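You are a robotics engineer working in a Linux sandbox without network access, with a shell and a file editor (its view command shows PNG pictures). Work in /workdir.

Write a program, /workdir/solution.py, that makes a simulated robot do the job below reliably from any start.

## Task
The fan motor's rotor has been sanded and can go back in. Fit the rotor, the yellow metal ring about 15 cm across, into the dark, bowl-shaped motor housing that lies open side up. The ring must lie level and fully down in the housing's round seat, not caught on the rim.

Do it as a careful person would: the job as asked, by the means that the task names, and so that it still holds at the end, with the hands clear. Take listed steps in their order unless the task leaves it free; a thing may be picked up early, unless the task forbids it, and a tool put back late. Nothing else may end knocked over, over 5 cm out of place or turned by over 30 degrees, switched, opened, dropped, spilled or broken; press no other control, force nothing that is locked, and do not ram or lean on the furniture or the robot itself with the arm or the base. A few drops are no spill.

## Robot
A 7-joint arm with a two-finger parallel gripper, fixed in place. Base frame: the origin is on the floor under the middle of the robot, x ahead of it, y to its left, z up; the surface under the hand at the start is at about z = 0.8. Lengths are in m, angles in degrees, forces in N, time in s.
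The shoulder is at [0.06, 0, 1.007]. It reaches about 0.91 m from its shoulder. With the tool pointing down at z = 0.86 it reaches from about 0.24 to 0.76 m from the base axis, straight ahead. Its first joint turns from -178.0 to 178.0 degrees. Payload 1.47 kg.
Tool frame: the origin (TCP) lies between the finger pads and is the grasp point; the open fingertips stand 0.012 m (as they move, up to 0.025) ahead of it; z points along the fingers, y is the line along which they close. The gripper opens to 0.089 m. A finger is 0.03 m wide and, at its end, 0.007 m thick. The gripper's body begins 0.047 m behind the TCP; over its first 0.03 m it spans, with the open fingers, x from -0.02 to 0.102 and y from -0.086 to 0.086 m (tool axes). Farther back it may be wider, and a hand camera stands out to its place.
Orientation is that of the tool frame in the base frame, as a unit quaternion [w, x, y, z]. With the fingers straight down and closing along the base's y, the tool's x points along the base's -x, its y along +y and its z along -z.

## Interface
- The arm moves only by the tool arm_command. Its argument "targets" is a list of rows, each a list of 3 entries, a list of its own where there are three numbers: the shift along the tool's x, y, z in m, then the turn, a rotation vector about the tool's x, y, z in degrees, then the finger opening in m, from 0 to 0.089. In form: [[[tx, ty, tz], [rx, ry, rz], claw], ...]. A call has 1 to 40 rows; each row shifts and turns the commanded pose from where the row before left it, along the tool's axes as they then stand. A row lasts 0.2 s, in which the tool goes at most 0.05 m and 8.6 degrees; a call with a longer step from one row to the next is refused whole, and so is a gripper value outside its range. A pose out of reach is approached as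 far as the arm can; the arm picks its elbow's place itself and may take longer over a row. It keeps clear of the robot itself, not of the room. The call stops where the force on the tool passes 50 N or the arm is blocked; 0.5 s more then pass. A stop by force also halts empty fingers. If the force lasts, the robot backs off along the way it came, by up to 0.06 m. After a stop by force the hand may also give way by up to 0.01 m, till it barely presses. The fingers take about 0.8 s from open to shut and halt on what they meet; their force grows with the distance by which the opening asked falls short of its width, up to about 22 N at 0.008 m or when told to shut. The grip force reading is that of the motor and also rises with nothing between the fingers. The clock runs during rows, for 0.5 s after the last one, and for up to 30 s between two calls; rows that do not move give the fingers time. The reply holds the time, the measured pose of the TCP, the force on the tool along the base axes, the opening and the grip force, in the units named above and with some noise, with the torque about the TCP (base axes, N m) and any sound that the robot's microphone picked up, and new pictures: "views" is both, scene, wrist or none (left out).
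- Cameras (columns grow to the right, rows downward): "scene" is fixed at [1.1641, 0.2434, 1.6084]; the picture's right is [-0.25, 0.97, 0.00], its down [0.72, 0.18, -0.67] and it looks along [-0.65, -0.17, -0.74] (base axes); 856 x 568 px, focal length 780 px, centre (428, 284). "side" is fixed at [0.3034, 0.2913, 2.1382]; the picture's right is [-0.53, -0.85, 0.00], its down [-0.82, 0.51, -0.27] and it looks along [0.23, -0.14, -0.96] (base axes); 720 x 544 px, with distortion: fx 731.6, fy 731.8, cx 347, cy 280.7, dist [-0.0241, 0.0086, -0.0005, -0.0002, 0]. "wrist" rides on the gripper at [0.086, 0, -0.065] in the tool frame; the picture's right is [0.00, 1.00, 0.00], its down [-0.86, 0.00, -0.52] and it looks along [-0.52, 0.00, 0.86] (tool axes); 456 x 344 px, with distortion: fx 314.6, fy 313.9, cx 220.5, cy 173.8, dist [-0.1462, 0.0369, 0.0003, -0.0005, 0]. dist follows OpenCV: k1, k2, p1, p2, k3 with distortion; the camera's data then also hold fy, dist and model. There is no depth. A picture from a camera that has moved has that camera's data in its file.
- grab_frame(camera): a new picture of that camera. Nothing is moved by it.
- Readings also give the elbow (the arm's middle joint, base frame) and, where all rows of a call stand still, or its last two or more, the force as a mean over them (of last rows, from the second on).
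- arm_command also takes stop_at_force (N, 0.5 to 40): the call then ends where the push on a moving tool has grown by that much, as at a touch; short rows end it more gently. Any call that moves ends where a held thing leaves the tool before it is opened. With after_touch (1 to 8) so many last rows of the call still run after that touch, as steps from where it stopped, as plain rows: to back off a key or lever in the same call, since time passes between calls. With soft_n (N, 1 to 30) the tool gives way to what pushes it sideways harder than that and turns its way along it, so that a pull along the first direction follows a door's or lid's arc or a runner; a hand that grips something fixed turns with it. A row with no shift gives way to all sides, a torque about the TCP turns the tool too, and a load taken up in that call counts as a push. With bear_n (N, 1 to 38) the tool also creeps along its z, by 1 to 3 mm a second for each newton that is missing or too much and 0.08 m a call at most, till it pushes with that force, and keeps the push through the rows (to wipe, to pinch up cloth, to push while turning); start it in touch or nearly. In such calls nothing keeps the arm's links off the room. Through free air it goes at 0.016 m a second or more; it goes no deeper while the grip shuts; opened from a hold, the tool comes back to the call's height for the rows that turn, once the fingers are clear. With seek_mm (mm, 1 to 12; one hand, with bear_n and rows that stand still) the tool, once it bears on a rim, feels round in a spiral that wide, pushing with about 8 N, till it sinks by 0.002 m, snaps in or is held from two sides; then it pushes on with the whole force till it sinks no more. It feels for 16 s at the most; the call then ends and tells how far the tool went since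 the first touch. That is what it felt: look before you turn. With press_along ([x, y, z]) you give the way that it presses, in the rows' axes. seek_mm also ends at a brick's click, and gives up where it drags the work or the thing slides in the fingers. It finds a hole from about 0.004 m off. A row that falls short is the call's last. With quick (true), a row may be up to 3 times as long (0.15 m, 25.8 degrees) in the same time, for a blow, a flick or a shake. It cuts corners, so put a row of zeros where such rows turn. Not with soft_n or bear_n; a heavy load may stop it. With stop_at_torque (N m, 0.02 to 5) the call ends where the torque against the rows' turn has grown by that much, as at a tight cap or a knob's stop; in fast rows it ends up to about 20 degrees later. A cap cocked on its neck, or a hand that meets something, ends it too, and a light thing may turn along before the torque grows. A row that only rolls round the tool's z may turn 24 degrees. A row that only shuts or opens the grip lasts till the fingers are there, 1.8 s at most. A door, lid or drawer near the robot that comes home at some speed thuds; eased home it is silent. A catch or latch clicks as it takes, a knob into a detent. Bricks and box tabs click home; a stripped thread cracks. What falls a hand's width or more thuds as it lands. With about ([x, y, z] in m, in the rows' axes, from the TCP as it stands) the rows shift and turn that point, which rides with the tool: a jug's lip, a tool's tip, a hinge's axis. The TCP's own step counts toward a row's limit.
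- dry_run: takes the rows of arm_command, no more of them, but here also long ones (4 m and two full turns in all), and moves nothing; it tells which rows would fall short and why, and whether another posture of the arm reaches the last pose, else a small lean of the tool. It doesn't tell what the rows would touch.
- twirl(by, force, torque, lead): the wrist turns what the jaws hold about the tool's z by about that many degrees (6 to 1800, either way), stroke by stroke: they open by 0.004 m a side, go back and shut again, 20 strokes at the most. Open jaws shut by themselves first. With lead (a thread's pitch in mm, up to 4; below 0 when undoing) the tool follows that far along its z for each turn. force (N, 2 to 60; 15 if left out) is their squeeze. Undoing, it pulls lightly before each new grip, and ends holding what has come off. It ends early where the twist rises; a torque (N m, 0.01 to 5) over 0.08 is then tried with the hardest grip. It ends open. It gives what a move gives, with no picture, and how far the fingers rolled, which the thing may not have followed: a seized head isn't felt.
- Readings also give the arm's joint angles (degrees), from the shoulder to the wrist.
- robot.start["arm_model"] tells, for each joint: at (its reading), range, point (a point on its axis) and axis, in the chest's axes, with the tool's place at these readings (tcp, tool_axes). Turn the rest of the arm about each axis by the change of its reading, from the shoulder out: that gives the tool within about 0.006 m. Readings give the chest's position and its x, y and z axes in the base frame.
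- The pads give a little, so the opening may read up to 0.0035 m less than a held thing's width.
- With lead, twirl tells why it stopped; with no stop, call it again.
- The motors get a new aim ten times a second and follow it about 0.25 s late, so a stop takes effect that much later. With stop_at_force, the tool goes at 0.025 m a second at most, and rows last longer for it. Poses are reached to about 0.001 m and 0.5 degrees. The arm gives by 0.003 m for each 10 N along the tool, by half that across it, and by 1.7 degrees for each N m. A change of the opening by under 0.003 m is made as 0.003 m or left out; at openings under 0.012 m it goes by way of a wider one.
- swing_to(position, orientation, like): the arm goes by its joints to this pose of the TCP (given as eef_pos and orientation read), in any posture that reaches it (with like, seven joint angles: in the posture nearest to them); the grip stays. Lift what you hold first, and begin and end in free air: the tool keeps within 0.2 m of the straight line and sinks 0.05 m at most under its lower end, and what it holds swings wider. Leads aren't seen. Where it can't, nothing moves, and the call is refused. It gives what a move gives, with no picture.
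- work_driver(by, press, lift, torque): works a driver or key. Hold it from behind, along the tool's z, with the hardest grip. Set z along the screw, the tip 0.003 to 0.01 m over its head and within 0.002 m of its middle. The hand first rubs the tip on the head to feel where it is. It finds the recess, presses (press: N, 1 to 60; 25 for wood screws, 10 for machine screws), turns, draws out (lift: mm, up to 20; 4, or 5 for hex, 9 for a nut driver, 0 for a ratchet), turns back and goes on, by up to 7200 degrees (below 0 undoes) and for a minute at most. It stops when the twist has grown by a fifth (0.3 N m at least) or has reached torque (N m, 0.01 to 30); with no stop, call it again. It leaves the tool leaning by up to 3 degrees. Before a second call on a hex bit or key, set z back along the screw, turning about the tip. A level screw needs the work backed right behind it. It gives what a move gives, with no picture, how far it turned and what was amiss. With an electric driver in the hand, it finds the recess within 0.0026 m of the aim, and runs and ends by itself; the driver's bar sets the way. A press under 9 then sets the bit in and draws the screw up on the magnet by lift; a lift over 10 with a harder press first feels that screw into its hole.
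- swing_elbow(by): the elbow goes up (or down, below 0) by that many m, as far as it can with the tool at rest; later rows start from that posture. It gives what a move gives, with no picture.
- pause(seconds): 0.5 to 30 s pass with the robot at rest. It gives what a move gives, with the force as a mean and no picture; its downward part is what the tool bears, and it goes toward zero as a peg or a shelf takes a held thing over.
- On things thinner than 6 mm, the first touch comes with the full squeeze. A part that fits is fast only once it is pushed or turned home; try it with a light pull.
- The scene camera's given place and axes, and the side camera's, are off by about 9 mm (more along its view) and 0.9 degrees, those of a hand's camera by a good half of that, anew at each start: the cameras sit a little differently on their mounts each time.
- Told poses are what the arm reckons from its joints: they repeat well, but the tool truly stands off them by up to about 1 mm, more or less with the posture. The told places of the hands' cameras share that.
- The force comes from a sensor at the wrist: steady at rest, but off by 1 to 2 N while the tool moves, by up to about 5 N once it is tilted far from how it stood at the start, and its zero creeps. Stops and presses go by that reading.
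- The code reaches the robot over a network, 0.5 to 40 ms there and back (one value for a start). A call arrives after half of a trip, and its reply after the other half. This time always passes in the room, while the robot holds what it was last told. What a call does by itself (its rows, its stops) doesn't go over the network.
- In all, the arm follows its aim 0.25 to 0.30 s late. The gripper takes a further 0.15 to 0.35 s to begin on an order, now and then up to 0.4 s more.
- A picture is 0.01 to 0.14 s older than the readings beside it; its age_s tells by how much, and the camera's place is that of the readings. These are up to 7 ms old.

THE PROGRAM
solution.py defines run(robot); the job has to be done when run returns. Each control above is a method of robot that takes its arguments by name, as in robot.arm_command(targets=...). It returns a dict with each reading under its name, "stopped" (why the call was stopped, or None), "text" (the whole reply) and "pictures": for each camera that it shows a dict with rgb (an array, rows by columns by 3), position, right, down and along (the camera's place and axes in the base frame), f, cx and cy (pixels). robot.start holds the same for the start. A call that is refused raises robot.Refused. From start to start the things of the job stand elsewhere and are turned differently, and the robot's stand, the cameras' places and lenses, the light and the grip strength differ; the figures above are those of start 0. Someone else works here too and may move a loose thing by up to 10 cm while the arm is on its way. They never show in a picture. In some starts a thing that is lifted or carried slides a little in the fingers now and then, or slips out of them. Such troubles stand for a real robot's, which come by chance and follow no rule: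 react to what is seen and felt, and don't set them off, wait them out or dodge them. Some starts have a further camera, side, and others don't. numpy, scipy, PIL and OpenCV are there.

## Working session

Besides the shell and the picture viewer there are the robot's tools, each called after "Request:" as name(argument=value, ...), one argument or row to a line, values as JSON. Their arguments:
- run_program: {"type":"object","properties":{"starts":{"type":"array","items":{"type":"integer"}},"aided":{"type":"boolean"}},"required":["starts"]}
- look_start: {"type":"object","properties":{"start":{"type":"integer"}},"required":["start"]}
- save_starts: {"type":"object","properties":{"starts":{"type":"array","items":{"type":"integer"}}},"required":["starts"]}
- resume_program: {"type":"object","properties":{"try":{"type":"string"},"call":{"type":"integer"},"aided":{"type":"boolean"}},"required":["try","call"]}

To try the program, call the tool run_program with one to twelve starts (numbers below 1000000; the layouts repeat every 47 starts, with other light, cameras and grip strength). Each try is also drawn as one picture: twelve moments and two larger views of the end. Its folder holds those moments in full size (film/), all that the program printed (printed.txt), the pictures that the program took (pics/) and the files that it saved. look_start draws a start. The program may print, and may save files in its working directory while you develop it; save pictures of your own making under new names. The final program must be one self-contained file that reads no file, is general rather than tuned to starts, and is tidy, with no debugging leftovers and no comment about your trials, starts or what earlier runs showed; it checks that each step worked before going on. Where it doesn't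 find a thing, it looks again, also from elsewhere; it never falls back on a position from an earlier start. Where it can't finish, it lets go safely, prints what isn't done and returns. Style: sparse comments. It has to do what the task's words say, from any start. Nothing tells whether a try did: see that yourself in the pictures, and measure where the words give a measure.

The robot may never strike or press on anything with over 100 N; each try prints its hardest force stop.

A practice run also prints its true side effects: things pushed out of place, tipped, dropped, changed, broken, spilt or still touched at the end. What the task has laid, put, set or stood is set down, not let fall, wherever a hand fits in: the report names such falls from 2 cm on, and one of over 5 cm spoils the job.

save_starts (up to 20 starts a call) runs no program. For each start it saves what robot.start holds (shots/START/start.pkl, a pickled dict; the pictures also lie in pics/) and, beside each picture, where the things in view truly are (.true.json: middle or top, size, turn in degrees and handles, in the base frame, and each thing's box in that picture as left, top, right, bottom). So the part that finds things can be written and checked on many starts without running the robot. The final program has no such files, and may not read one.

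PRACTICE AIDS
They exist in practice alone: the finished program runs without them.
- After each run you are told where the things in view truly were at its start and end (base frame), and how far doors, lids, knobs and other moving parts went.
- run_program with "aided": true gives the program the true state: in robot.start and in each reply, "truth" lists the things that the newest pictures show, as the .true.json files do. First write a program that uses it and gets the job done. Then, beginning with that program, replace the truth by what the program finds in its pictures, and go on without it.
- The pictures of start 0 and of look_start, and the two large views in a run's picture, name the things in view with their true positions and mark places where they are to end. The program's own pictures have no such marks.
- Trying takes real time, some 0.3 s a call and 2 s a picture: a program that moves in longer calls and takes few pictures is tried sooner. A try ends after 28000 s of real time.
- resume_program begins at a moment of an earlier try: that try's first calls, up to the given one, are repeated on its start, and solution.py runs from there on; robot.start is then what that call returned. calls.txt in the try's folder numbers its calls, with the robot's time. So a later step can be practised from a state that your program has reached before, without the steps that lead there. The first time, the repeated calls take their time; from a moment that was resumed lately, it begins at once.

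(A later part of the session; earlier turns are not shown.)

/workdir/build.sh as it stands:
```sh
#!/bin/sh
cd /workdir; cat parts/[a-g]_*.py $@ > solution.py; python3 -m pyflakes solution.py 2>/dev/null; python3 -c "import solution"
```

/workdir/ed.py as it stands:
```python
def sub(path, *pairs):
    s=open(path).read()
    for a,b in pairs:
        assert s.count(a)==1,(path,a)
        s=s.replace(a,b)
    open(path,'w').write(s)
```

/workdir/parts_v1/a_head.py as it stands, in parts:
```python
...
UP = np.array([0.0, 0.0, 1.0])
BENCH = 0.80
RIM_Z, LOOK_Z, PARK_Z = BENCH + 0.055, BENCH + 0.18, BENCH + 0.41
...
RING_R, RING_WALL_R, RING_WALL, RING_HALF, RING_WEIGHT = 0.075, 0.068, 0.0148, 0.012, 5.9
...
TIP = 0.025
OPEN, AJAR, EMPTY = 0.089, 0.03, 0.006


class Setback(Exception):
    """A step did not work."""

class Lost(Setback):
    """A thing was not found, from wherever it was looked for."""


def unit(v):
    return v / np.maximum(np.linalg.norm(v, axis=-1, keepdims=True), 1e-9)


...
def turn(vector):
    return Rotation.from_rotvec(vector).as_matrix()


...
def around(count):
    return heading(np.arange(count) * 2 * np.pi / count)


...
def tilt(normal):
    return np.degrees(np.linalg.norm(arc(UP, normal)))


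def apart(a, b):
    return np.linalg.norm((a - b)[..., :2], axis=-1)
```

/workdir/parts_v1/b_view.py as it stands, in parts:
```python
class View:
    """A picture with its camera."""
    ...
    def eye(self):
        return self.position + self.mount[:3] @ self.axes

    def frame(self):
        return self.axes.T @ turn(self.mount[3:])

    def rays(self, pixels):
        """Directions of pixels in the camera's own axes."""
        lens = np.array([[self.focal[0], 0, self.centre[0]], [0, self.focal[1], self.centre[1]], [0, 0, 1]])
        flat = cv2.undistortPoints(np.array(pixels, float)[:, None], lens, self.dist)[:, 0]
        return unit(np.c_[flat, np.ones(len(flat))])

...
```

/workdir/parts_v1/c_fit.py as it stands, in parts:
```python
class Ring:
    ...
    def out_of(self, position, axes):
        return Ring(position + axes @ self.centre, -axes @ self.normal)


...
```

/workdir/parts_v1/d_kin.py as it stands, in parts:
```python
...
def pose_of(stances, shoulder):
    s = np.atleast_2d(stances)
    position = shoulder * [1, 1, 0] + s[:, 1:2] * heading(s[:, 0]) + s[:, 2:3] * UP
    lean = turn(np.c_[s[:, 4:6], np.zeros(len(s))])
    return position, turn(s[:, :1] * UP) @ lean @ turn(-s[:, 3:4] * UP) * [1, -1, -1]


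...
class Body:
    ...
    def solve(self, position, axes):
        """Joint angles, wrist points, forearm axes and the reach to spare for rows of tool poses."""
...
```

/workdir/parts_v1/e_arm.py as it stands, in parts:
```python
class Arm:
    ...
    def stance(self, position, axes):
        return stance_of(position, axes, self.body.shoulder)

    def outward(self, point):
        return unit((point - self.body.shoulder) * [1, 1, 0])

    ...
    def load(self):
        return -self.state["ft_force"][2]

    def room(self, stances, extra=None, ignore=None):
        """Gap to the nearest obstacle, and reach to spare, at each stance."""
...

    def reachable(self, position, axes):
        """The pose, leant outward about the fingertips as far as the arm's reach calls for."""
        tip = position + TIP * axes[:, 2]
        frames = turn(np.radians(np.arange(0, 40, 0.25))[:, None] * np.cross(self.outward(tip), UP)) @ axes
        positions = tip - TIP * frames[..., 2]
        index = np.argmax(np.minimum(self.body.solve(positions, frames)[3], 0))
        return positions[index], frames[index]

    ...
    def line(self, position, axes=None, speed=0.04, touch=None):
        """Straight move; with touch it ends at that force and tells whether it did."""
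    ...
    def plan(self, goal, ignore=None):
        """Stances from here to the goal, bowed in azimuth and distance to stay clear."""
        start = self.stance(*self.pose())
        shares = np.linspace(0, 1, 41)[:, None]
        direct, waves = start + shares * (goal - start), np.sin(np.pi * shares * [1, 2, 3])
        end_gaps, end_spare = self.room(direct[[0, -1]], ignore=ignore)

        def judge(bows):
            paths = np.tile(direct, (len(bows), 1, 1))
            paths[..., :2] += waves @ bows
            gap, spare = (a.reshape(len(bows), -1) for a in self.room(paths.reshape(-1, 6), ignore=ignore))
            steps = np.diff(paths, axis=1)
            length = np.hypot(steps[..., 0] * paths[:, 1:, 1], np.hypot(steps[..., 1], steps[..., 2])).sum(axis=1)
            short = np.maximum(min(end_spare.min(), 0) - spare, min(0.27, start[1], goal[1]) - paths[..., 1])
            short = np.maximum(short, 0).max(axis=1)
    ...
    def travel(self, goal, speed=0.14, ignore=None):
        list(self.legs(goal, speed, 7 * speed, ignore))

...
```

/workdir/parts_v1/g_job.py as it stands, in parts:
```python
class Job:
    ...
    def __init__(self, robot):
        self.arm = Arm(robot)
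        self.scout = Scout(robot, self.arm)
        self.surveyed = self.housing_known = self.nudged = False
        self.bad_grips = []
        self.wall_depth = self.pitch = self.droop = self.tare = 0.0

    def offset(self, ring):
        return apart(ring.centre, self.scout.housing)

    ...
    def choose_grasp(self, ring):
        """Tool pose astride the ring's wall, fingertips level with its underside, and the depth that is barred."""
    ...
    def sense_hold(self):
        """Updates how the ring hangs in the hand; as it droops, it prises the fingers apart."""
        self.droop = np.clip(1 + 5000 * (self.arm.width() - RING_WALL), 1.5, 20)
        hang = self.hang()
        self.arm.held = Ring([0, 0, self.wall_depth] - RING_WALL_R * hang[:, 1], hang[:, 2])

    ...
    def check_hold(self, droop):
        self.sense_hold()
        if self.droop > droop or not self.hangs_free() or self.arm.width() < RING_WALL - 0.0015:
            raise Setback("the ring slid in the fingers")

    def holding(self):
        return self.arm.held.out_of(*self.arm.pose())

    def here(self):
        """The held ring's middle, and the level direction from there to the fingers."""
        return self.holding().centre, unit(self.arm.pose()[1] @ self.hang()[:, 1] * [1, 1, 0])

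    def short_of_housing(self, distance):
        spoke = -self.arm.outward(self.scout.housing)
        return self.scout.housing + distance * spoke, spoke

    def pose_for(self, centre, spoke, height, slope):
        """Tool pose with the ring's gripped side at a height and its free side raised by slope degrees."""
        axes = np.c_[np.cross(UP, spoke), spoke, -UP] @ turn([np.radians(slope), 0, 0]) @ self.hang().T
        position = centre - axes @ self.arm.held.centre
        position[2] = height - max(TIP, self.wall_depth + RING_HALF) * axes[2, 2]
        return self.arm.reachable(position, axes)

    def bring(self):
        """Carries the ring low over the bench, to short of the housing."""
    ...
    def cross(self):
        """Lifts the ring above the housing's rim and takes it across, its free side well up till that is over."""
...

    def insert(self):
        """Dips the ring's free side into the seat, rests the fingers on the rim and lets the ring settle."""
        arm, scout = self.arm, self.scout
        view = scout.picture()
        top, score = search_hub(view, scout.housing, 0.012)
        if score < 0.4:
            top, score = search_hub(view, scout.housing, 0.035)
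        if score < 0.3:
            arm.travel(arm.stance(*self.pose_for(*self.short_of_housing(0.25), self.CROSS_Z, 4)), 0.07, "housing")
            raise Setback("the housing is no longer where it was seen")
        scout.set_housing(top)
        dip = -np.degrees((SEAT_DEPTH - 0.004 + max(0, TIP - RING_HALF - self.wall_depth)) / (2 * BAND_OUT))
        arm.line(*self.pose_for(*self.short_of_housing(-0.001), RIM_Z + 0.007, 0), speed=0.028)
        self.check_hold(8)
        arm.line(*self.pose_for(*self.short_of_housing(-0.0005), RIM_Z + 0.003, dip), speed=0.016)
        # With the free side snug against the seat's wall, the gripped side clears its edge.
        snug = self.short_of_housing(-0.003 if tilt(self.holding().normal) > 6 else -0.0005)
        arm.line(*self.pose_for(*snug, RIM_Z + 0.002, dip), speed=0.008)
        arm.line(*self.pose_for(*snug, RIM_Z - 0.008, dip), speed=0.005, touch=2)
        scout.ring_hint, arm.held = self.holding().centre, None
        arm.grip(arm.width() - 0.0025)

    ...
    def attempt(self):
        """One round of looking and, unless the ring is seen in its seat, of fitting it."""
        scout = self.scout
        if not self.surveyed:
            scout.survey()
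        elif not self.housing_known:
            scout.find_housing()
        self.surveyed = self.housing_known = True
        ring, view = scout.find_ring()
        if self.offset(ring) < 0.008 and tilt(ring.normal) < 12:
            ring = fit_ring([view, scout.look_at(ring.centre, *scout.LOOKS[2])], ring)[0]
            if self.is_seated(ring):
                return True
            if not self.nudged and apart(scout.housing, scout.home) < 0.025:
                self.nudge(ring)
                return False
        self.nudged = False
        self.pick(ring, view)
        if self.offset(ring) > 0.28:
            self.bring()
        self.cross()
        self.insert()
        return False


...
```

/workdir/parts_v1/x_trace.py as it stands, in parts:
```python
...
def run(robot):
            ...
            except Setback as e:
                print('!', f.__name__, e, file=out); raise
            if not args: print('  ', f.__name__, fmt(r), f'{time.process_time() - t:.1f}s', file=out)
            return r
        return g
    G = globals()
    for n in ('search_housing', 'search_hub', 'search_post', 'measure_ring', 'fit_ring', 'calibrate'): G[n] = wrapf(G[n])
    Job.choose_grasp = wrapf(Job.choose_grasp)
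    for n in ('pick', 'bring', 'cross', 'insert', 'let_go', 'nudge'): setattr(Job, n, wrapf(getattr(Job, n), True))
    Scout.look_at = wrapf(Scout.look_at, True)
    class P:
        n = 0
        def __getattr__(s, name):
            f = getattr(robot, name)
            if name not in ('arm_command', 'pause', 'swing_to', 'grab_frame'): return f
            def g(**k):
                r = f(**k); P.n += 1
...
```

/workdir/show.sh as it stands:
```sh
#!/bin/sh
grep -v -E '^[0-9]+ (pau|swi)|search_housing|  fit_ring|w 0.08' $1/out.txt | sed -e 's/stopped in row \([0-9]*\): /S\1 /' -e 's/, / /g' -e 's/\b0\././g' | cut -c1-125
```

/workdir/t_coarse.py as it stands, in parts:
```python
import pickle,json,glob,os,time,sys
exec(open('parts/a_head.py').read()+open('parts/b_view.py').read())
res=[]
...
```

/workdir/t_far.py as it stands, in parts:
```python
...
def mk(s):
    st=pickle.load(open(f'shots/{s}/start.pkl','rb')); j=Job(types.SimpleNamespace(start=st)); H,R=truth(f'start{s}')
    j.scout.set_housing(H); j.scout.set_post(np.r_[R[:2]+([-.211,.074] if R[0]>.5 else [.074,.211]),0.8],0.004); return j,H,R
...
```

```bash
cd /workdir && python3 -c "
import pickle
s=pickle.load(open('shots/0/start.pkl','rb'))
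print(s['arm_model']['range'])
"; cat parts/x_push.py; cat t_far.py | head -30; ./show.sh runs/020_start261 | sed -n 28,75p
```

```text
[[-175.0, 175.0], [-116.0, 118.0], [-175.0, 175.0], [-3.0, 181.0], [-175.0, 175.0], [-95.0, 178.0], [-175.0, 175.0]]

def run(robot):
    np.set_printoptions(suppress=True, precision=4, linewidth=200)
    log=open('log.txt','w',buffering=1)
    j=Job(robot); a=j.arm
    def tr():
        for t in robot.grab_frame(camera='wrist')['truth']:
            if t['name']=='rotor ring': return t
    def rep():
        a.settle(); p,R=a.pose(); T=np.array(a.state['ft_torque'])-T0
        print('| z%.1f'%((p[2]-.8)*1e3),'w%.1f'%(a.width()*1e3),'L%.1f'%(a.load()-L0),'M%.2f'%(-T@R[:,0]),file=log,end=' ')
    p,R=a.pose(); s0=unit(R[:,1]*[1,1,0])
    for ang,roll,deep in ((0,0,0.002),(0,0,-0.0025),(0,0,-0.005),(4,0,0.001),(8,0,0.001),(12,0,0.001),(0,6,0.001),(0,-6,0.001)):
        spoke=turn(np.radians(ang)*UP)@s0; k=np.cross(spoke,UP)
        C=np.array(tr()['centre']); ax=np.c_[np.cross(UP,spoke),spoke,-UP]; ax2=turn(np.radians(roll)*k)@ax
        tip=C+0.068*spoke-0.012*UP
        pos=tip-TIP*ax[:,2]; pos2=tip-TIP*ax2[:,2]+0.012*abs(np.radians(roll))*UP
        a.line(pos+0.035*UP,ax); a.settle(); T0=np.array(a.state['ft_torque']); L0=a.load()
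        a.line(pos2-deep*UP,ax2,speed=0.02); a.grip(0); print('\n',ang,roll,deep,file=log,end=' '); rep()
        pos=a.pose()[0]+TIP*(ax2-ax)[:,2]
        for h in (0.005,0.012):
            a.line(pos+h*UP,ax,speed=0.004); rep()
        robot.pause(seconds=3); rep()
        a.line(pos+0.001*UP,ax,speed=0.02); a.grip(0.03); a.line(pos+0.035*UP,ax)
from t_cal import *
import pickle,types
def mk(s):
    st=pickle.load(open(f'shots/{s}/start.pkl','rb')); j=Job(types.SimpleNamespace(start=st)); H,R=truth(f'start{s}')
    j.scout.set_housing(H); j.scout.set_post(np.r_[R[:2]+([-.211,.074] if R[0]>.5 else [.074,.211]),0.8],0.004); return j,H,R
if __name__=='__main__':
 for s in (0,1,2,26):
    j,H,R=mk(s); a=j.arm; print('start',s,R*1e3, a.robot.start['arm_model']['range'] if s==0 else '')
    for ang in (90,110,130,150,180):
        spoke=turn(np.radians(ang)*UP)@-a.outward(R); o=[]
        for flip in (1,-1):
            ax=np.c_[np.cross(UP,spoke),spoke,-UP]*[flip,flip,1]
            p,A=a.reachable(R+.068*spoke+(TIP-.012)*UP,ax); g,sp=a.room(a.stance(p,A),Body.SPREAD[:0])
            head=(p[2]+Body.HAND[1:,:3]@A[2]-Body.HAND[1:,3]).min()-BENCH
            Q=turn(np.radians(55)*np.cross(spoke,UP)); piv=R-.0713*spoke-.012*UP
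            # tool keeps its pitch, rolls with the ring
            pit=np.arcsin(A[:,2]@np.cross(UP,spoke)); A2=Q@turn(pit*spoke)@ax; p2=piv+Q@(.139*spoke)-TIP*A2[:,2]+.02*UP
            g2,sp2=a.room(a.stance(p2,A2),Body.SPREAD[:0])
            o.append('lean %.0f pitch %.0f gap %.0f head %.0f | hang gap %.0f spare %.0f'%(tilt(-A[:,2]),np.degrees(pit),g[0]*1e3,head*1e3,g2[0]*1e3,sp2[0]*1e3))
        print('  ',ang,' || '.join(o))
   calibrate [-.0019 -.0008 -.01   -.0033  .005   .01  ] 1.4s
29 arm 57.7 [.1629 -.7265 .8607] F [.1 -.1 -.2] T [.03 .02 .0] w .0304 J3 5 
30 arm 60.7 [.1636 -.7269 .8343] F [.1 -.3 -.1] T [.05 .03 .0] w .0304 J3 4 
31 arm 63.1 [.1632 -.726 .8295] F [-.1 -.2 .7] T [.06 -.02 .01] w .0304 J3 4 S10 the force on the tool changed by as much as 
32 arm 64.5 [.1636 -.7254 .8303] F [.9 -3.1 1.3] T [.29 .11 -.01] w .0152 J3 4 
> bring ()
33 arm 67.2 [.163 -.7256 .8608] F [.1 -.1 -6.0] T [.36 .22 .0] w .0152 J3 5 
34 arm 71.1 [.1067 -.6162 .8607] F [.0 -.2 -6.1] T [.41 .16 .01] w .0152 J3 3 
35 arm 73.8 [.0855 -.4955 .8607] F [.3 -.8 -6.0] T [.45 .18 .0] w .0152 J3 3 
36 arm 76.4 [.1395 -.388 .8607] F [-.1 -.4 -6.2] T [.43 .17 .0] w .0152 J3 6 
37 arm 79.0 [.2485 -.352 .8623] F [.2 -.2 -6.2] T [.38 .23 -.01] w .0152 J3 14 
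38 arm 81.5 [.3713 -.3402 .8624] F [.0 -.3 -6.0] T [.33 .27 .0] w .0152 J3 20 
> cross ()
39 arm 83.1 [.3705 -.3403 .8938] F [.1 -.2 -6.2] T [.34 .31 .0] w .0152 J3 20 
40 arm 85.0 [.4148 -.3884 .894] F [.0 -.3 -6.1] T [.34 .3 .01] w .0152 J3 27 
41 arm 86.4 [.4316 -.407 .8943] F [.2 -.5 -6.0] T [.36 .32 -.01] w .0152 J3 26 
42 arm 89.1 [.5025 -.4834 .8936] F [.1 -.5 -6.4] T [.37 .31 .0] w .0152 J3 21 
43 arm 90.8 [.5251 -.5087 .894] F [.1 -.3 -6.1] T [.34 .3 -.01] w .0152 J3 20 
> insert ()
45 pic wrist
   search_hub ([ .5845 -.5771  .855 ] .722) .2s
46 arm 94.5 [.5397 -.5271 .8893] F [.0 -.2 -6.2] T [.32 .28 .0] w .0152 J3 18 
47 arm 95.5 [.5389 -.526 .8853] F [.1 -.1 -6.3] T [.34 .31 .02] w .0152 J3 17 
48 arm 96.5 [.5391 -.5266 .8847] F [.1 -.3 -6.0] T [.34 .28 .0] w .0152 J3 17 
49 arm 98.6 [.5379 -.5261 .8802] F [-.3 -1.0 -5.0] T [.36 .27 .01] w .0152 J3 17 S8 the force on the tool changed by as much 
50 arm 99.9 [.5403 -.5271 .8811] F [-.7 2.3 -2.8] T [.07 .04 .05] w .0172 J3 17 
> let_go ()
51 arm 102.4 [.5391 -.5262 .8802] F [.1 -.3 -.3] T [.05 .03 .0] w .03 J3 17 
52 arm 104.1 [.5394 -.5255 .9191] F [.0 -.2 .1] T [.02 .03 .0] w .03 J3 17 
53 arm 105.3 [.5312 -.5162 .9487] F [-.2 -.2 -.4] T [.05 -.02 -.01] w .03 J3 17 
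> look_at ([ .5845 -.5771  .855 ] .260 70 0 0)
54 arm 107.6 [.5325 -.5571 1.0179] F [.6 -.5 .3] T [.12 .11 -.02] w .03 J3 22 
57 pic wrist
   search_hub ([ .5855 -.5787  .855 ] .649) .2s
> look_at ([ .5834 -.5768  .862 ] .260 70 0 0)
60 pic wrist
   measure_ring (Ring([ .5817 -.5752  .8457] t8.7) .942) .4s
> look_at ([ .5817 -.5752  .8457] .330 40 10 -20)
63 pic wrist
> nudge (Ring([ .5818 -.5753  .8458] t8.8))
65 arm 121.0 [.4868 -.5841 1.0649] F [.8 -.4 .4] T [.08 .15 -.01] w .0 J3 -1 
66 arm 124.2 [.5148 -.5133 .9051] F [.0 -.3 -.2] T [.04 .0 .01] w .0 J3 -13 
67 arm 126.8 [.5137 -.5123 .8835] F [-.2 -.2 .0] T [.02 -.02 -.01] w .0 J3 -12 
68 arm 129.3 [.5245 -.5221 .8828] F [-2.8 3.4 1.2] T [.06 .06 .03] w .0 J3 -12 
69 arm 130.7 [.5156 -.5132 .9044] F [.0 -.2 -.2] T [.03 .01 -.01] w .0 J3 -13 
> let_go ()
70 arm 132.1 [.5156 -.5132 .9046] F [-.3 -.3 -.3] T [.05 -.02 -.01] w .03 J3 -13 
71 arm 133.6 [.515 -.5131 .9444] F [.0 -.1 -.1] T [.02 .01 .0] w .03 J3 -13 
```

View /workdir/start0/pics/000_scene.png

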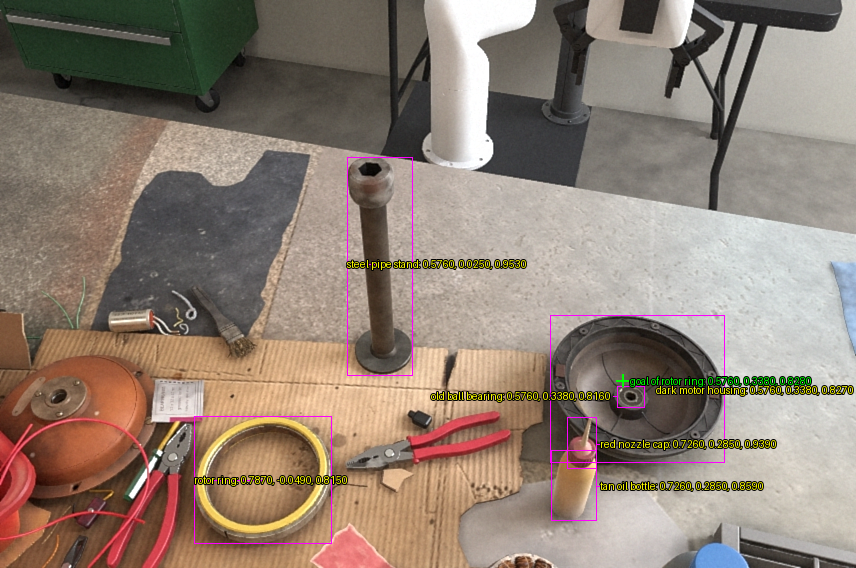

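```bash
cd /workdir && python3 - <<'E'
import json,glob
seen={}
for f in glob.glob('shots/0/*.true.json')+glob.glob('shots/0/*/*.true.json')+glob.glob('shots/3/*/*.true.json')+glob.glob('pics/start0_*.true.json')+glob.glob('runs/*_start0/pics/*.true.json')+glob.glob('runs/*_start112/pics/*.true.json'):
    d=json.load(open(f))
    for t in (d if isinstance(d,list) else d.get('things',[])):
        seen.setdefault(t['name'],t)
for n,t in seen.items(): print({k:v for k,v in t.items() if k!='box'})
E
cat ed.py; cat runs/022_start112/log.txt
```

```text
{'name': 'rotor ring', 'centre': [0.787, -0.049, 0.815], 'size': [0.15, 0.15, 0.024], 'yaw': 90.0, 'tilt': 0, 'foot_top_z': [0.803, 0.827]}
{'name': 'rotor seat of the housing', 'top': [0.576, 0.338, 0.828], 'size': [0.153, 0.153], 'yaw': 90.0}
{'name': 'steel pipe stand', 'centre': [0.576, 0.025, 0.953], 'size': [0.074, 0.073, 0.3], 'yaw': 90.0, 'tilt': 0, 'foot_top_z': [0.803, 1.103], 'handles': [[0.576, 0.025, 0.953]]}
{'name': 'dark motor housing', 'centre': [0.576, 0.338, 0.827], 'size': [0.2, 0.196, 0.055], 'yaw': 90.0, 'tilt': 0, 'foot_top_z': [0.8, 0.855]}
{'name': 'old ball bearing', 'centre': [0.576, 0.338, 0.816], 'size': [0.032, 0.03, 0.01], 'yaw': 90.0, 'tilt': 0, 'foot_top_z': [0.811, 0.821]}
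{'name': 'red nozzle cap', 'centre': [0.726, 0.285, 0.939], 'size': [0.026, 0.026, 0.07], 'yaw': 90.0, 'tilt': 0, 'foot_top_z': [0.904, 0.974]}
{'name': 'tan oil bottle', 'centre': [0.726, 0.285, 0.859], 'size': [0.037, 0.037, 0.118], 'yaw': 90.0, 'tilt': 0, 'foot_top_z': [0.8, 0.918]}
def sub(path, *pairs):
    s=open(path).read()
    for a,b in pairs:
        assert s.count(a)==1,(path,a)
        s=s.replace(a,b)
    open(path,'w').write(s)

 0 0 0.002 | z28.2 w14.7 L-3.0 M0.01 | z29.9 w14.7 L4.4 M0.21 | z41.2 w16.0 L5.3 M0.31 | z41.2 w16.0 L5.1 M0.28 
 0 0 -0.0025 | z31.0 w14.7 L-0.4 M0.04 | z33.8 w14.7 L4.4 M0.22 | z44.3 w16.0 L5.1 M0.35 | z44.3 w16.0 L5.0 M0.30 
 0 0 -0.005 | z32.9 w14.7 L0.0 M0.11 | z36.5 w14.7 L4.3 M0.17 | z44.7 w15.7 L5.2 M0.33 | z44.7 w15.7 L5.3 M0.33 
 4 0 0.001 | z28.4 w14.4 L-1.4 M0.07 | z30.3 w14.4 L4.8 M0.22 | z41.6 w15.7 L5.6 M0.38 | z41.7 w15.7 L5.5 M0.36 
 8 0 0.001 | z28.0 w14.7 L-2.8 M0.06 | z30.4 w14.7 L4.5 M0.25 | z42.1 w16.0 L4.8 M0.26 | z42.1 w16.0 L4.7 M0.26 
 12 0 0.001 | z28.1 w14.7 L-2.8 M0.02 | z30.2 w14.7 L4.3 M0.21 | z41.7 w16.0 L5.3 M0.32 | z41.7 w16.0 L5.4 M0.30 
 0 6 0.001 | z29.3 w16.0 L-2.5 M-0.20 | z31.6 w14.7 L4.7 M0.20 | z42.7 w16.0 L5.7 M0.32 | z42.7 w16.0 L5.6 M0.33 
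 0 -6 0.001 | z29.5 w16.0 L-2.5 M0.11 | z31.8 w14.7 L4.5 M0.15 | z40.5 w15.7 L5.5 M0.32 | z40.5 w15.7 L5.4 M0.28 
```

```bash
cd /workdir && grep -rl -i brush --include=*.txt --include=*.json . | head; ls runs/020_start112; grep -rh -i brush --include=*.txt --include=*.json . | head -3 | cut -c1-600
```

```text
./shots/400123/pics/000_wrist.true.json
./shots/400123/pics/000_side.true.json
./shots/400123/pics/000_scene.true.json
./shots/33/pics/000_wrist.true.json
./shots/33/pics/000_side.true.json
./shots/33/pics/000_scene.true.json
./shots/8/pics/000_wrist.true.json
./shots/8/pics/000_side.true.json
./shots/8/pics/000_scene.true.json
./shots/5001/pics/000_wrist.true.json
calls.txt
film
film.png
out.txt
pics
printed.txt
solution.py
{"time_s": 0.0, "things": [{"name": "rotor ring", "centre": [0.787, -0.049, 0.815], "size": [0.15, 0.15, 0.024], "yaw": 90.0, "tilt": 0, "foot_top_z": [0.803, 0.827], "box": [148, 252, 220, 311]}, {"name": "rotor seat of the housing", "top": [0.576, 0.338, 0.828], "size": [0.153, 0.153], "yaw": 90.0}, {"name": "steel pipe stand", "centre": [0.576, 0.025, 0.953], "size": [0.074, 0.073, 0.3], "yaw": 90.0, "tilt": 0, "foot_top_z": [0.803, 1.103], "handles": [[0.576, 0.025, 0.953]], "box": [206, 165, 269, 368]}, {"name": "black taped joint", "centre": [0.665, 0.097, 0.809], "size": [0.031, 0.017, 
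{"time_s": 0.0, "things": [{"name": "rotor ring", "centre": [0.787, -0.049, 0.815], "size": [0.15, 0.15, 0.024], "yaw": 90.0, "tilt": 0, "foot_top_z": [0.803, 0.827], "box": [331, 149, 409, 223]}, {"name": "rotor seat of the housing", "top": [0.576, 0.338, 0.828], "size": [0.153, 0.153], "yaw": 90.0}, {"name": "steel pipe stand", "centre": [0.576, 0.025, 0.953], "size": [0.074, 0.073, 0.3], "yaw": 90.0, "tilt": 0, "foot_top_z": [0.803, 1.103], "handles": [[0.576, 0.025, 0.953]], "box": [377, 232, 425, 315]}, {"name": "black taped joint", "centre": [0.665, 0.097, 0.809], "size": [0.031, 0.017, 
{"time_s": 0.0, "things": [{"name": "rotor ring", "centre": [0.787, -0.049, 0.815], "size": [0.15, 0.15, 0.024], "yaw": 90.0, "tilt": 0, "foot_top_z": [0.803, 0.827], "box": [157, 301, 277, 401]}, {"name": "rotor seat of the housing", "top": [0.576, 0.338, 0.828], "size": [0.153, 0.153], "yaw": 90.0}, {"name": "steel pipe stand", "centre": [0.576, 0.025, 0.953], "size": [0.074, 0.073, 0.3], "yaw": 90.0, "tilt": 0, "foot_top_z": [0.803, 1.103], "handles": [[0.576, 0.025, 0.953]], "box": [355, 128, 415, 338]}, {"name": "black taped joint", "centre": [0.665, 0.097, 0.809], "size": [0.031, 0.017, 
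```

```bash
cd /workdir && python3 - <<'E'
import json,glob,collections
seen={};c=collections.Counter()
for s in glob.glob('shots/*'):
    names=set();st=None
    for f in glob.glob(s+'/pics/*.true.json'):
        T=json.load(open(f))['things']
        for t in T:
            names.add(t['name'])
            if t['name']=='rotor ring': st=tuple(t['centre'][:2])
    c[st,any('brush' in n for n in names),len(names)>9]+=1
    if st==(0.787,-0.049):
        for f in glob.glob(s+'/pics/*.true.json'):
            for t in json.load(open(f))['things']: seen.setdefault(t['name'],t)
print(c)
for n,t in seen.items(): print(n,t.get('centre'),t['size'],t['yaw'])
E
```

```text
Counter({((0.001, -0.787), True, True): 10, ((0.001, -0.787), False, False): 9, ((0.051, -0.787), False, False): 8, ((0.787, -0.049), True, True): 7, ((0.051, -0.787), True, True): 6, ((0.787, -0.049), False, False): 4, ((0.001, -0.787), False, True): 3, ((0.051, -0.787), False, True): 3, ((0.201, -0.787), False, False): 2, ((0.787, -0.049), False, True): 2, ((0.787, -0.049), True, False): 1, ((0.201, -0.787), True, True): 1})
rotor ring [0.787, -0.049, 0.815] [0.15, 0.15, 0.024] 90.0
rotor seat of the housing None [0.153, 0.153] 90.0
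steel pipe stand [0.576, 0.025, 0.953] [0.074, 0.073, 0.3] 90.0
black taped joint [0.665, 0.097, 0.809] [0.031, 0.017, 0.012] 75.0
old dusting brush [0.58, -0.205, 0.806] [0.15, 0.03, 0.009] 52.0
knotted cable stub [0.568, -0.265, 0.804] [0.055, 0.044, 0.01] 90.0
white wire curl [0.681, 0.104, 0.804] [0.026, 0.021, 0.003] 90.0
tangled white offcut [0.605, -0.246, 0.801] [0.017, 0.017, 0.002] 90.0
red combination pliers [0.693, 0.117, 0.81] [0.198, 0.036, 0.014] -58.0
yellow wire offcut [0.59, -0.262, 0.801] [0.022, 0.032, 0.003] 90.0Traceback (most recent call last):
  File "<stdin>", line 15, in <module>
KeyError: 'size'
```

```bash
cd /workdir && python3 - <<'E'
import json,glob,pickle
seen={}
for f in glob.glob('shots/*/pics/*.true.json'):
    T=json.load(open(f))['things']; r=[t['centre'] for t in T if t['name']=='rotor ring']
    if r and r[0][0]>0.5:
        for t in T:
            if 'centre' in t and 'size' in t: seen.setdefault(t['name'],t)
pickle.dump(seen,open('things.pkl','wb'))
for n,t in seen.items():
    if t['centre'][0]<0.9 and -0.3<t['centre'][1]<0.6: print(n,t['centre'],t['size'],t['yaw'])
E
```

```text
rotor ring [0.787, -0.049, 0.815] [0.15, 0.15, 0.024] 90.0
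steel pipe stand [0.576, 0.025, 0.953] [0.074, 0.073, 0.3] 90.0
black taped joint [0.665, 0.097, 0.809] [0.031, 0.017, 0.012] 75.0
old dusting brush [0.58, -0.205, 0.806] [0.15, 0.03, 0.009] 52.0
knotted cable stub [0.568, -0.265, 0.804] [0.055, 0.044, 0.01] 90.0
white wire curl [0.681, 0.104, 0.804] [0.026, 0.021, 0.003] 90.0
tangled white offcut [0.605, -0.246, 0.801] [0.017, 0.017, 0.002] 90.0
red combination pliers [0.693, 0.117, 0.81] [0.198, 0.036, 0.014] -58.0
yellow wire offcut [0.59, -0.262, 0.801] [0.022, 0.032, 0.003] 90.0
slotted blade screw [0.755, -0.208, 0.817] [0.01, 0.01, 0.007] 90.0
torn cardboard scrap [0.748, 0.094, 0.805] [0.034, 0.029, 0.003] 90.0
dark motor housing [0.576, 0.338, 0.827] [0.2, 0.196, 0.055] 90.0
old ball bearing [0.576, 0.338, 0.816] [0.032, 0.03, 0.01] 90.0
red nozzle cap [0.726, 0.285, 0.939] [0.026, 0.026, 0.07] 90.0
small hub screw [0.756, -0.287, 0.863] [0.008, 0.007, 0.011] 90.0
tan oil bottle [0.726, 0.285, 0.859] [0.037, 0.037, 0.118] 90.0
```

```bash
cd /workdir && python3 - <<'E'
from ed import sub
sub('parts/e_arm.py',
('''    def reachable(self, position, axes):
        """The pose, leant outward about the fingertips as far as the arm's reach calls for."""
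        tip = position + TIP * axes[:, 2]
        frames = turn(np.radians(np.arange(0, 40, 0.25))[:, None] * np.cross(self.outward(tip), UP)) @ axes
        positions = tip - TIP * frames[..., 2]
''','''    def reachable(self, position, axes, depth=TIP):
        """The pose, leant outward about a point on the fingers as far as the arm's reach calls for."""
        pivot = position + depth * axes[:, 2]
        frames = turn(np.radians(np.arange(0, 40, 0.25))[:, None] * np.cross(self.outward(pivot), UP)) @ axes
        positions = pivot - depth * frames[..., 2]
'''),
('''        end_gaps, end_spare = self.room(direct[[0, -1]], ignore=ignore)
''','''        if self.held:
            # The lean turns with the hand, so that the ring keeps its low side.
            first, last = (complex(*end[4:]) * np.exp(1j * end[3]) for end in (start, goal))
            leans = (first + shares * (last - first)) * np.exp(-1j * direct[:, 3:4])
            direct[:, 4:] = np.c_[leans.real, leans.imag]
        end_gaps, end_spare = self.room(direct[[0, -1]], ignore=ignore)
'''))
E
./build.sh; cat > t_drag.py <<'E'
from t_far import *
things=pickle.load(open('things.pkl','rb'))
print([n for n in things])
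v=View(pickle.load(open('shots/0/start.pkl','rb'))['pictures']['scene'])
for px in ((400,160),(856,235),(0,92)):
    d=v.rays([px])[0]@v.frame().T; print('edge',v.eye()+d*(0.8-v.eye()[2])/d[2])
def setpose(a,p,A):
    x,y,z,w=Rotation.from_matrix(A).as_quat(); a.state=dict(a.state,eef_pos=p,orientation=[w,x,y,z],gripper_width=0.015)
for s in (0,1,2,26):
    j,H,R=mk(s); a=j.arm
    to1=(lambda P:P) if R[0]>.5 else (lambda P:np.stack([.787-(P[...,1]-R[1]),-.049+(P[...,0]-R[0]),P[...,2]],-1))
    p,A,_=j.choose_grasp(Ring(R)); setpose(a,p,A); j.wall_depth=.013; j.pitch=-np.arcsin(A[2,0]); j.sense_hold()
    setpose(a,*j.pose_for(*j.here(),BENCH+.025,-8))
    c,sp=j.short_of_housing(.2)
    path=a.plan(a.stance(*j.pose_for(c,-sp,j.CROSS_Z,-26)))
    P,F=pose_of(path,a.body.shoulder); J=a.body.solve(P,F)[0]; g,spare=a.room(path)
    print('start',s)
    for i in range(0,41,3):
        r=a.held.out_of(P[i],F[i]); spk=unit(F[i][:,1]*[1,1,0]); tip=P[i]+TIP*F[i][:,2]
        th=np.arcsin((tip[2]-.802)/.139); Q=turn(th*np.cross(spk,UP)); cen=tip-Q@(.068*spk)
        pts=to1(cen+.075*around(72)@Q.T); b=things['old dusting brush']
        loc=(pts-b['centre'])@turn(np.radians(b['yaw'])*UP); d=np.linalg.norm(np.maximum(np.abs(loc)-np.array(b['size'])/2,0),axis=1).min()
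        print('  cen',to1(cen).round(3),'low',to1(cen-Q@(.0713*spk))[:2].round(3),'tilt %.0f/%.0f brush %.0f gap %.0f'%(np.degrees(th),tilt(r.normal),d*1e3,g[i]*1e3),J[i][4:].round())
E
python3 t_drag.py
```

```text
['rotor ring', 'steel pipe stand', 'black taped joint', 'old dusting brush', 'knotted cable stub', 'white wire curl', 'tangled white offcut', 'red combination pliers', 'yellow wire offcut', 'old silver capacitor', 'slotted blade screw', 'torn cardboard scrap', 'dark motor housing', 'old ball bearing', 'red nozzle cap', 'small hub screw', 'tan oil bottle']
edge [ 0.2 -0.   0.8]
edge [0.2 0.7 0.8]
edge [ 0.2 -0.8  0.8]
start 0
  cen [ 0.8 -0.1  0.8] low [ 0.8 -0. ] tilt 10/8 brush 109 gap 39 [-4. 77. 54.]
  cen [ 0.7 -0.1  0.8] low [ 0.7 -0.1] tilt 11/9 brush 18 gap 53 [-6. 60. 46.]
  cen [ 0.5 -0.2  0.8] low [ 0.6 -0.1] tilt 12/11 brush 0 gap 58 [-9. 52. 39.]
  cen [ 0.5 -0.1  0.8] low [ 0.5 -0.1] tilt 13/12 brush 51 gap 55 [-12.  49.  32.]
  cen [ 0.4 -0.1  0.8] low [0.5 0. ] tilt 15/13 brush 124 gap 46 [-15.  48.  25.]
  cen [0.4 0.  0.8] low [0.4 0.1] tilt 16/15 brush 189 gap 59 [-18.  47.  18.]
  cen [0.4 0.1 0.8] low [0.4 0.1] tilt 17/16 brush 245 gap 53 [-20.  45.  10.]
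  cen [0.3 0.1 0.8] low [0.3 0.2] tilt 19/17 brush 284 gap 101 [-22.  43.   1.]
  cen [0.3 0.1 0.8] low [0.3 0.2] tilt 20/19 brush 301 gap 129 [-24.  40.  -8.]
  cen [0.3 0.1 0.8] low [0.3 0.1] tilt 22/20 brush 300 gap 128 [-25.  36. -18.]
  cen [0.3 0.1 0.8] low [0.3 0.1] tilt 23/22 brush 290 gap 117 [-24.  31. -29.]
  cen [0.4 0.1 0.8] low [0.3 0.1] tilt 24/23 brush 281 gap 108 [-22.  25. -42.]
  cen [0.4 0.1 0.8] low [0.3 0.1] tilt 26/24 brush 287 gap 98 [-16.  19. -58.]
  cen [0.4 0.2 0.8] low [0.4 0.2] tilt 27/26 brush 325 gap 42 [ -5.  15. -81.]
start 1
  cen [ 0.8 -0.1  0.8] low [ 0.8 -0. ] tilt 10/4 brush 108 gap 6 [-5. 76. 60.]
  cen [ 0.7 -0.1  0.8] low [ 0.7 -0.1] tilt 11/5 brush 18 gap 63 [-6. 56. 51.]
  cen [ 0.6 -0.2  0.8] low [ 0.6 -0.1] tilt 12/6 brush 3 gap 76 [-8. 48. 42.]
  cen [ 0.5 -0.2  0.8] low [ 0.5 -0.1] tilt 13/8 brush 10 gap 69 [-10.  44.  34.]
  cen [ 0.5 -0.1  0.8] low [ 0.5 -0. ] tilt 15/10 brush 78 gap 51 [-12.  43.  25.]
  cen [ 0.4 -0.   0.8] low [0.4 0. ] tilt 16/11 brush 144 gap 47 [-14.  41.  16.]
  cen [0.4 0.  0.8] low [0.4 0.1] tilt 17/13 brush 200 gap 45 [-16.  40.   8.]
  cen [0.4 0.  0.8] low [0.3 0.1] tilt 19/15 brush 238 gap 59 [-18.  38.  -1.]
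  cen [0.4 0.1 0.8] low [0.3 0.1] tilt 20/16 brush 256 gap 87 [-20.  35. -11.]
  cen [0.3 0.  0.8] low [0.3 0.1] tilt 21/18 brush 258 gap 106 [-21.  32. -21.]
  cen [0.4 0.  0.8] low [0.3 0.1] tilt 23/20 brush 253 gap 111 [-21.  28. -33.]
  cen [0.4 0.1 0.8] low [0.3 0.1] tilt 24/22 brush 249 gap 88 [-18.  23. -47.]
  cen [0.4 0.1 0.8] low [0.3 0.1] tilt 26/24 brush 261 gap 92 [-12.  19. -64.]
  cen [0.4 0.2 0.8] low [0.4 0.2] tilt 27/25 brush 316 gap 46 [ -0.  17. -87.]
start 2
  cen [ 0.8 -0.1  0.8] low [ 0.8 -0. ] tilt 10/4 brush 108 gap -1 [-5. 76. 60.]
  cen [ 0.7 -0.2  0.8] low [ 0.7 -0.1] tilt 11/5 brush 18 gap 61 [-6. 55. 51.]
  cen [ 0.6 -0.2  0.8] low [ 0.6 -0.1] tilt 12/6 brush 0 gap 85 [-8. 48. 42.]
  cen [ 0.5 -0.2  0.8] low [ 0.5 -0.1] tilt 13/8 brush 18 gap 78 [-10.  44.  34.]
  cen [ 0.4 -0.1  0.8] low [ 0.5 -0. ] tilt 15/9 brush 89 gap 53 [-12.  42.  25.]
  cen [ 0.4 -0.   0.8] low [0.4 0. ] tilt 16/11 brush 157 gap 48 [-14.  41.  16.]
  cen [0.4 0.  0.8] low [0.4 0.1] tilt 17/13 brush 218 gap 45 [-16.  39.   8.]
  cen [0.4 0.1 0.8] low [0.3 0.1] tilt 19/15 brush 263 gap 72 [-18.  37.  -2.]
  cen [0.3 0.1 0.8] low [0.3 0.1] tilt 20/16 brush 285 gap 109 [-20.  35. -11.]
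  cen [0.3 0.1 0.8] low [0.3 0.1] tilt 21/18 brush 289 gap 130 [-21.  32. -22.]
  cen [0.3 0.1 0.8] low [0.3 0.1] tilt 23/20 brush 284 gap 119 [-20.  27. -33.]
  cen [0.4 0.1 0.8] low [0.3 0.1] tilt 24/22 brush 279 gap 105 [-17.  23. -47.]
  cen [0.4 0.1 0.8] low [0.3 0.1] tilt 26/24 brush 289 gap 104 [-11.  18. -65.]
  cen [0.4 0.2 0.8] low [0.3 0.2] tilt 27/25 brush 334 gap 43 [  1.  16. -88.]
start 26
  cen [ 0.8 -0.1  0.8] low [ 0.8 -0. ] tilt 10/4 brush 108 gap 14 [-5. 73. 66.]
  cen [ 0.7 -0.1  0.8] low [ 0.7 -0.1] tilt 11/4 brush 18 gap 55 [-6. 52. 56.]
  cen [ 0.6 -0.1  0.8] low [ 0.6 -0.1] tilt 12/5 brush 9 gap 48 [-7. 45. 47.]
  cen [ 0.5 -0.1  0.8] low [ 0.5 -0.1] tilt 13/7 brush 26 gap 51 [-9. 42. 37.]
  cen [ 0.4 -0.1  0.8] low [ 0.5 -0. ] tilt 15/8 brush 92 gap 52 [-11.  41.  28.]
  cen [ 0.4 -0.   0.8] low [0.4 0. ] tilt 16/10 brush 154 gap 62 [-13.  41.  18.]
  cen [0.4 0.  0.8] low [0.3 0.1] tilt 17/12 brush 207 gap 46 [-15.  40.   9.]
  cen [0.4 0.  0.8] low [0.3 0.1] tilt 19/14 brush 245 gap 80 [-17.  38.  -1.]
  cen [0.3 0.1 0.8] low [0.3 0.1] tilt 20/16 brush 263 gap 113 [-18.  35. -11.]
  cen [0.3 0.1 0.8] low [0.3 0.1] tilt 21/18 brush 264 gap 107 [-19.  32. -22.]
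  cen [0.4 0.1 0.8] low [0.3 0.1] tilt 23/19 brush 256 gap 97 [-19.  28. -34.]
  cen [0.4 0.1 0.8] low [0.3 0.1] tilt 24/21 brush 248 gap 86 [-16.  24. -49.]
  cen [0.4 0.1 0.8] low [0.3 0.1] tilt 26/23 brush 255 gap 91 [ -9.  22. -67.]
  cen [0.4 0.2 0.8] low [0.4 0.1] tilt 27/25 brush 294 gap 46 [  2.  23. -88.]
```

```bash
cd /workdir && python3 - <<'E'
from ed import sub
sub('parts/a_head.py',('''class Lost(Setback):''','''class Sagged(Setback):
    """The grip did not keep the ring level."""


class Lost(Setback):'''))
sub('parts/g_job.py',
('''        self.surveyed = self.housing_known = self.nudged = False
        self.bad_grips = []
''','''        self.surveyed = self.housing_known = self.nudged = False
        self.bad_grips, self.sags = [], 0
'''),
('''            raise Setback("the ring slid in the fingers")''','''            self.sags += 1
            raise Setback("the ring slid in the fingers")'''),
('''    def short_of_housing(self, distance):
        spoke = -self.arm.outward(self.scout.housing)
        return self.scout.housing + distance * spoke, spoke
''','''    def short_of_housing(self, distance, side=NEAR):
        inward = -self.arm.outward(self.scout.housing)
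        return self.scout.housing + distance * inward, side * inward
'''),
('''        return self.arm.reachable(position, axes)

    def bring''','''        return self.arm.reachable(position, axes, self.wall_depth)

    def bring'''),
('''    def insert(self):''','''    def tow(self):
        """Draws the ring round to the housing with its free side trailing, and tips it level over the rim."""
        arm, self.housing_known = self.arm, False
        centre, spoke = self.here()
        arm.line(*self.pose_for(centre, spoke, BENCH + 0.012, -3))
        right = np.cross(arm.outward(centre), UP)
        aside = arm.stance(*self.pose_for(centre + RING_WALL_R * spoke + 0.08 * right, right, self.CROSS_Z, -24))
        if apart(centre, self.scout.housing) > 0.35 and arm.room(aside)[0] > 0.01:
            arm.travel(aside, 0.08)
        arm.travel(arm.stance(*self.pose_for(*self.short_of_housing(self.BESIDE, FAR), self.CROSS_Z, -24)), 0.08)
        arm.line(*self.pose_for(*self.short_of_housing(0.1, FAR), BENCH + 0.09, -34))
        arm.line(*self.pose_for(*self.short_of_housing(0.09, FAR), RIM_Z + 0.001, 0))

    def insert(self, side):'''),
('''        arm.line(*self.pose_for(*self.short_of_housing(-0.001), RIM_Z + 0.007, 0), speed=0.028)
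        self.check_hold(8)
        arm.line(*self.pose_for(*self.short_of_housing(-0.0005), RIM_Z + 0.003, dip), speed=0.016)''',
'''        arm.line(*self.pose_for(*self.short_of_housing(-0.001, side), RIM_Z + 0.007, 0), speed=0.028)
        if side == NEAR:
            self.check_hold(8)
        arm.line(*self.pose_for(*self.short_of_housing(-0.0005, side), RIM_Z + 0.003, dip), speed=0.016)'''),
('''self.short_of_housing(-0.003 if tilt(self.holding().normal) > 6 else -0.0005)''','''self.short_of_housing(-0.003 * side, side)'''),
('''        if self.offset(ring) > 0.28:
            self.bring()
        self.cross()
        self.insert()
''','''        if self.sags < 2:
            if self.offset(ring) > 0.28:
                self.bring()
            self.cross()
            self.insert(NEAR)
        else:
            self.tow()
            self.arm.line(*self.pose_for(*self.short_of_housing(0.022, FAR), RIM_Z + 0.004, 0))
            self.insert(FAR)
'''))
sub('parts/a_head.py',('''class Sagged(Setback):
    """The grip did not keep the ring level."""


''',''),('OPEN, AJAR, EMPTY = 0.089, 0.03, 0.006\n','OPEN, AJAR, EMPTY = 0.089, 0.03, 0.006\nNEAR, FAR = 1, -1\n'))
sub('parts/x_trace.py',("'let_go', 'nudge')","'let_go', 'nudge', 'tow')"))
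E
cat > parts/x_short.py <<'E'


def _run(robot, rounds=4):
    job = Job(robot)
    job.sags = SAGS
    for _ in range(rounds):
        for step in (job.attempt, job.let_go):
            try:
                if step():
                    print("The rotor lies level and fully down in the housing's seat.")
                    return
            except (Setback, robot.Refused) as setback:
                print(f"Setback: {setback}.")
SAGS = 2
E
sed -i 's/rounds=4/rounds=2/' parts/x_short.py
./build.sh parts/x_trace.py parts/x_short.py
```

```text
(no output)
```

Request:
run_program(
  starts=[112],
  aided=true,
)

```text
start 112: the program ran to its end; ended at 110 s after 57 calls; force stops 0; side effects: none; picture: runs/023_start112/film.png
truly, at the start (base frame, m): rotor ring middle [0.787, -0.049, 0.815], turned 90.0 degrees; rotor seat of the housing top [0.576, 0.338, 0.828], turned 90.0 degrees; steel pipe stand middle [0.576, 0.025, 0.953], turned 90.0 degrees; old dusting brush middle [0.58, -0.205, 0.806], turned 52.0 degrees; black taped joint middle [0.665, 0.097, 0.809], turned 75.0 degrees; white wire curl middle [0.681, 0.104, 0.804], turned 90.0 degrees; red combination pliers middle [0.693, 0.116, 0.81], turned -58.0 degrees; knotted cable stub middle [0.568, -0.265, 0.804], turned 90.0 degrees; tangled white offcut middle [0.605, -0.246, 0.801], turned 90.0 degrees; jaw of the red combination pliers middle [0.699, 0.134, 0.81], turned to -0.0 degrees (shut 0.0, open 32.0); yellow wire offcut middle [0.59, -0.262, 0.801], turned 90.0 degrees
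truly, at the end (base frame, m): rotor ring middle [0.72, -0.139, 0.821], turned 146.0 degrees; rotor seat of the housing top [0.576, 0.338, 0.828], turned 90.0 degrees; torn foil wrapper middle [0.711, -0.201, 0.811], its own corners [[0.752, -0.205, 0.817], [0.722, -0.16, 0.814], [0.67, -0.194, 0.804], [0.7, -0.24, 0.818]], 100% lying open; small hub screw middle [0.756, -0.29, 0.863], turned 91.0 degrees; slotted blade screw middle [0.755, -0.212, 0.817], turned 91.0 degrees; dark grease crumb middle [0.691, -0.134, 0.805], turned 120.0 degrees; round hub plate middle [0.779, -0.3, 0.863], turned 91.0 degrees; small hub screw middle [0.798, -0.285, 0.863], turned 91.0 degrees; slotted blade screw middle [0.788, -0.209, 0.817], turned 91.0 degrees; large cover bearing middle [0.779, -0.3, 0.855], turned 91.0 degrees; green flat screwdriver middle [0.777, -0.182, 0.81], turned -91.0 degrees; capacitor lead middle [0.617, -0.265, 0.805]; old dusting brush middle [0.58, -0.205, 0.806], turned 52.0 degrees; copper-brown motor cover middle [0.779, -0.3, 0.832], turned 91.0 degrees; small hub screw middle [0.781, -0.324, 0.863], turned 91.0 degrees; tangled white offcut middle [0.605, -0.246, 0.801], turned 90.0 degrees
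truly, parts that move: jaw of the red combination pliers turns from 0 (shut) to 32 (open) degrees: -0 at the start, -0 to -0 on the way, -0 at the end; jaw of the old red pliers turns from 0 (shut) to 32 (open) degrees: 0 at the start, 0 to 0 on the way, 0 at the end
```

```bash
cd /workdir && ./show.sh runs/023_start112 | sed -n '/> pick/,$p' | head -60
```

```text
> pick (Ring([ .7868 -.0481  .8143] t0.1) .)
   choose_grasp ([ .7286 -.0834  .8271] lean0.1 0) .2s
25 arm 52.0 [.7669 -.0868 1.0121] F [-.1 .0 -.2] T [.0 -.02 .0] w .0296 J3 2 
26 arm 54.3 [.7285 -.0832 .8717] F [.1 -.1 -.1] T [.01 .01 -.01] w .0296 J3 6 
28 pic wrist ([.787 -.049 .815] 0)
   calibrate [-.0021  .0016 -.0019  .0052  .003   .0047] 1.6s
29 arm 57.8 [.7288 -.0839 .8604] F [-.1 -.1 .1] T [.01 -.01 -.01] w .0296 J3 6 
30 arm 60.8 [.7282 -.0821 .8329] F [.1 -.3 .1] T [.03 .01 -.01] w .0296 J3 6 
31 arm 63.1 [.7287 -.0831 .8278] F [-.5 -.3 .9] T [.02 .0 .0] w .0296 J3 6 S9 the force on the tool changed by as much as was
32 arm 64.5 [.7287 -.0835 .8281] F [-.2 -1.0 1.0] T [-.02 .01 -.08] w .0147 J3 6 
> tow ()
33 arm 65.4 [.7287 -.0823 .8351] F [-.3 -.1 -5.0] T [-.13 .22 .02] w .0147 J3 5 
34 arm 69.4 [.7253 -.1844 .8804] F [-.2 .4 .4] T [-.05 -.03 .01] w .0 J3 3 S16 the held thing left the tool; the commanded po
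! tow the ring slipped out of the fingers
Setback: the ring slipped out of the fingers.
> let_go ()
35 arm 70.7 [.7253 -.1845 .8803] F [-.2 .2 .2] T [-.03 -.03 .01] w .0301 J3 3 
36 arm 72.5 [.7291 -.1725 .9189] F [-.2 .4 .1] T [-.06 -.04 .01] w .0301 J3 3 
37 arm 73.5 [.7227 -.1716 .9474] F [-.1 .1 -.7] T [-.04 .01 -.01] w .0301 J3 3 
> look_at ([.5762 .3388 .855 ] .260 70 0 0)
38 arm 78.5 [.5966 .3228 1.0252] F [.1 .0 -.1] T [.0 .01 -.01] w .0301 J3 11 
41 pic wrist ([.751 -.112 .822] 5) ([.576 .338 .827] 0)
   search_hub ([.5762 .3382 .855 ] .567) .2s
> look_at ([ .7443 -.1273  .8449] .260 70 0 0)
44 pic wrist ([.751 -.112 .822] 5)
   measure_ring (Ring([ .7511 -.1105  .8208] t5.4) .983) .2s
> pick (Ring([ .7511 -.1105  .8208] t5.4) .)
   choose_grasp ([ .6891 -.1396  .8308] lean5.4 0) .2s
45 arm 89.9 [.7305 -.1509 1.0129] F [.1 -.1 .1] T [.01 .04 -.01] w .0296 J3 -2 
46 arm 92.0 [.686 -.1372 .8757] F [.2 -.2 .1] T [.02 .04 .0] w .0296 J3 3 
48 pic wrist ([.751 -.112 .822] 5)
49 arm 94.5 [.6866 -.1371 .8638] F [-.2 .0 .1] T [.0 -.03 .0] w .0296 J3 3 
50 arm 97.5 [.6885 -.1388 .8379] F [-.1 -.3 .2] T [.03 -.01 -.01] w .0296 J3 3 
51 arm 100.5 [.6894 -.1393 .8297] F [-.3 -.2 .6] T [.04 .01 .0] w .0296 J3 3 S10 the force on the tool changed by as much as 
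52 arm 101.9 [.6894 -.1395 .8299] F [-.2 -.4 .5] T [.0 .03 -.11] w .0147 J3 3 
> tow ()
53 arm 103.0 [.6894 -.1391 .8353] F [-.9 .3 -2.6] T [-.11 .02 .0] w .0147 J3 3 
54 arm 105.7 [.6842 -.2018 .8611] F [-.2 -.2 .0] T [.02 -.03 -.01] w .0 J3 3 S11 the held thing left the tool; the commanded 
! tow the ring slipped out of the fingers
Setback: the ring slipped out of the fingers.
> let_go ()
55 arm 107.0 [.6843 -.2018 .8613] F [-.3 .1 .3] T [-.02 -.05 .0] w .0301 J3 3 
56 arm 108.6 [.6887 -.1957 .9011] F [-.1 .1 .2] T [-.03 -.01 .0] w .0301 J3 3 
57 arm 110.0 [.6887 -.196 .9489] F [-.2 .0 .3] T [.0 -.03 .0] w .0301 J3 2 
```

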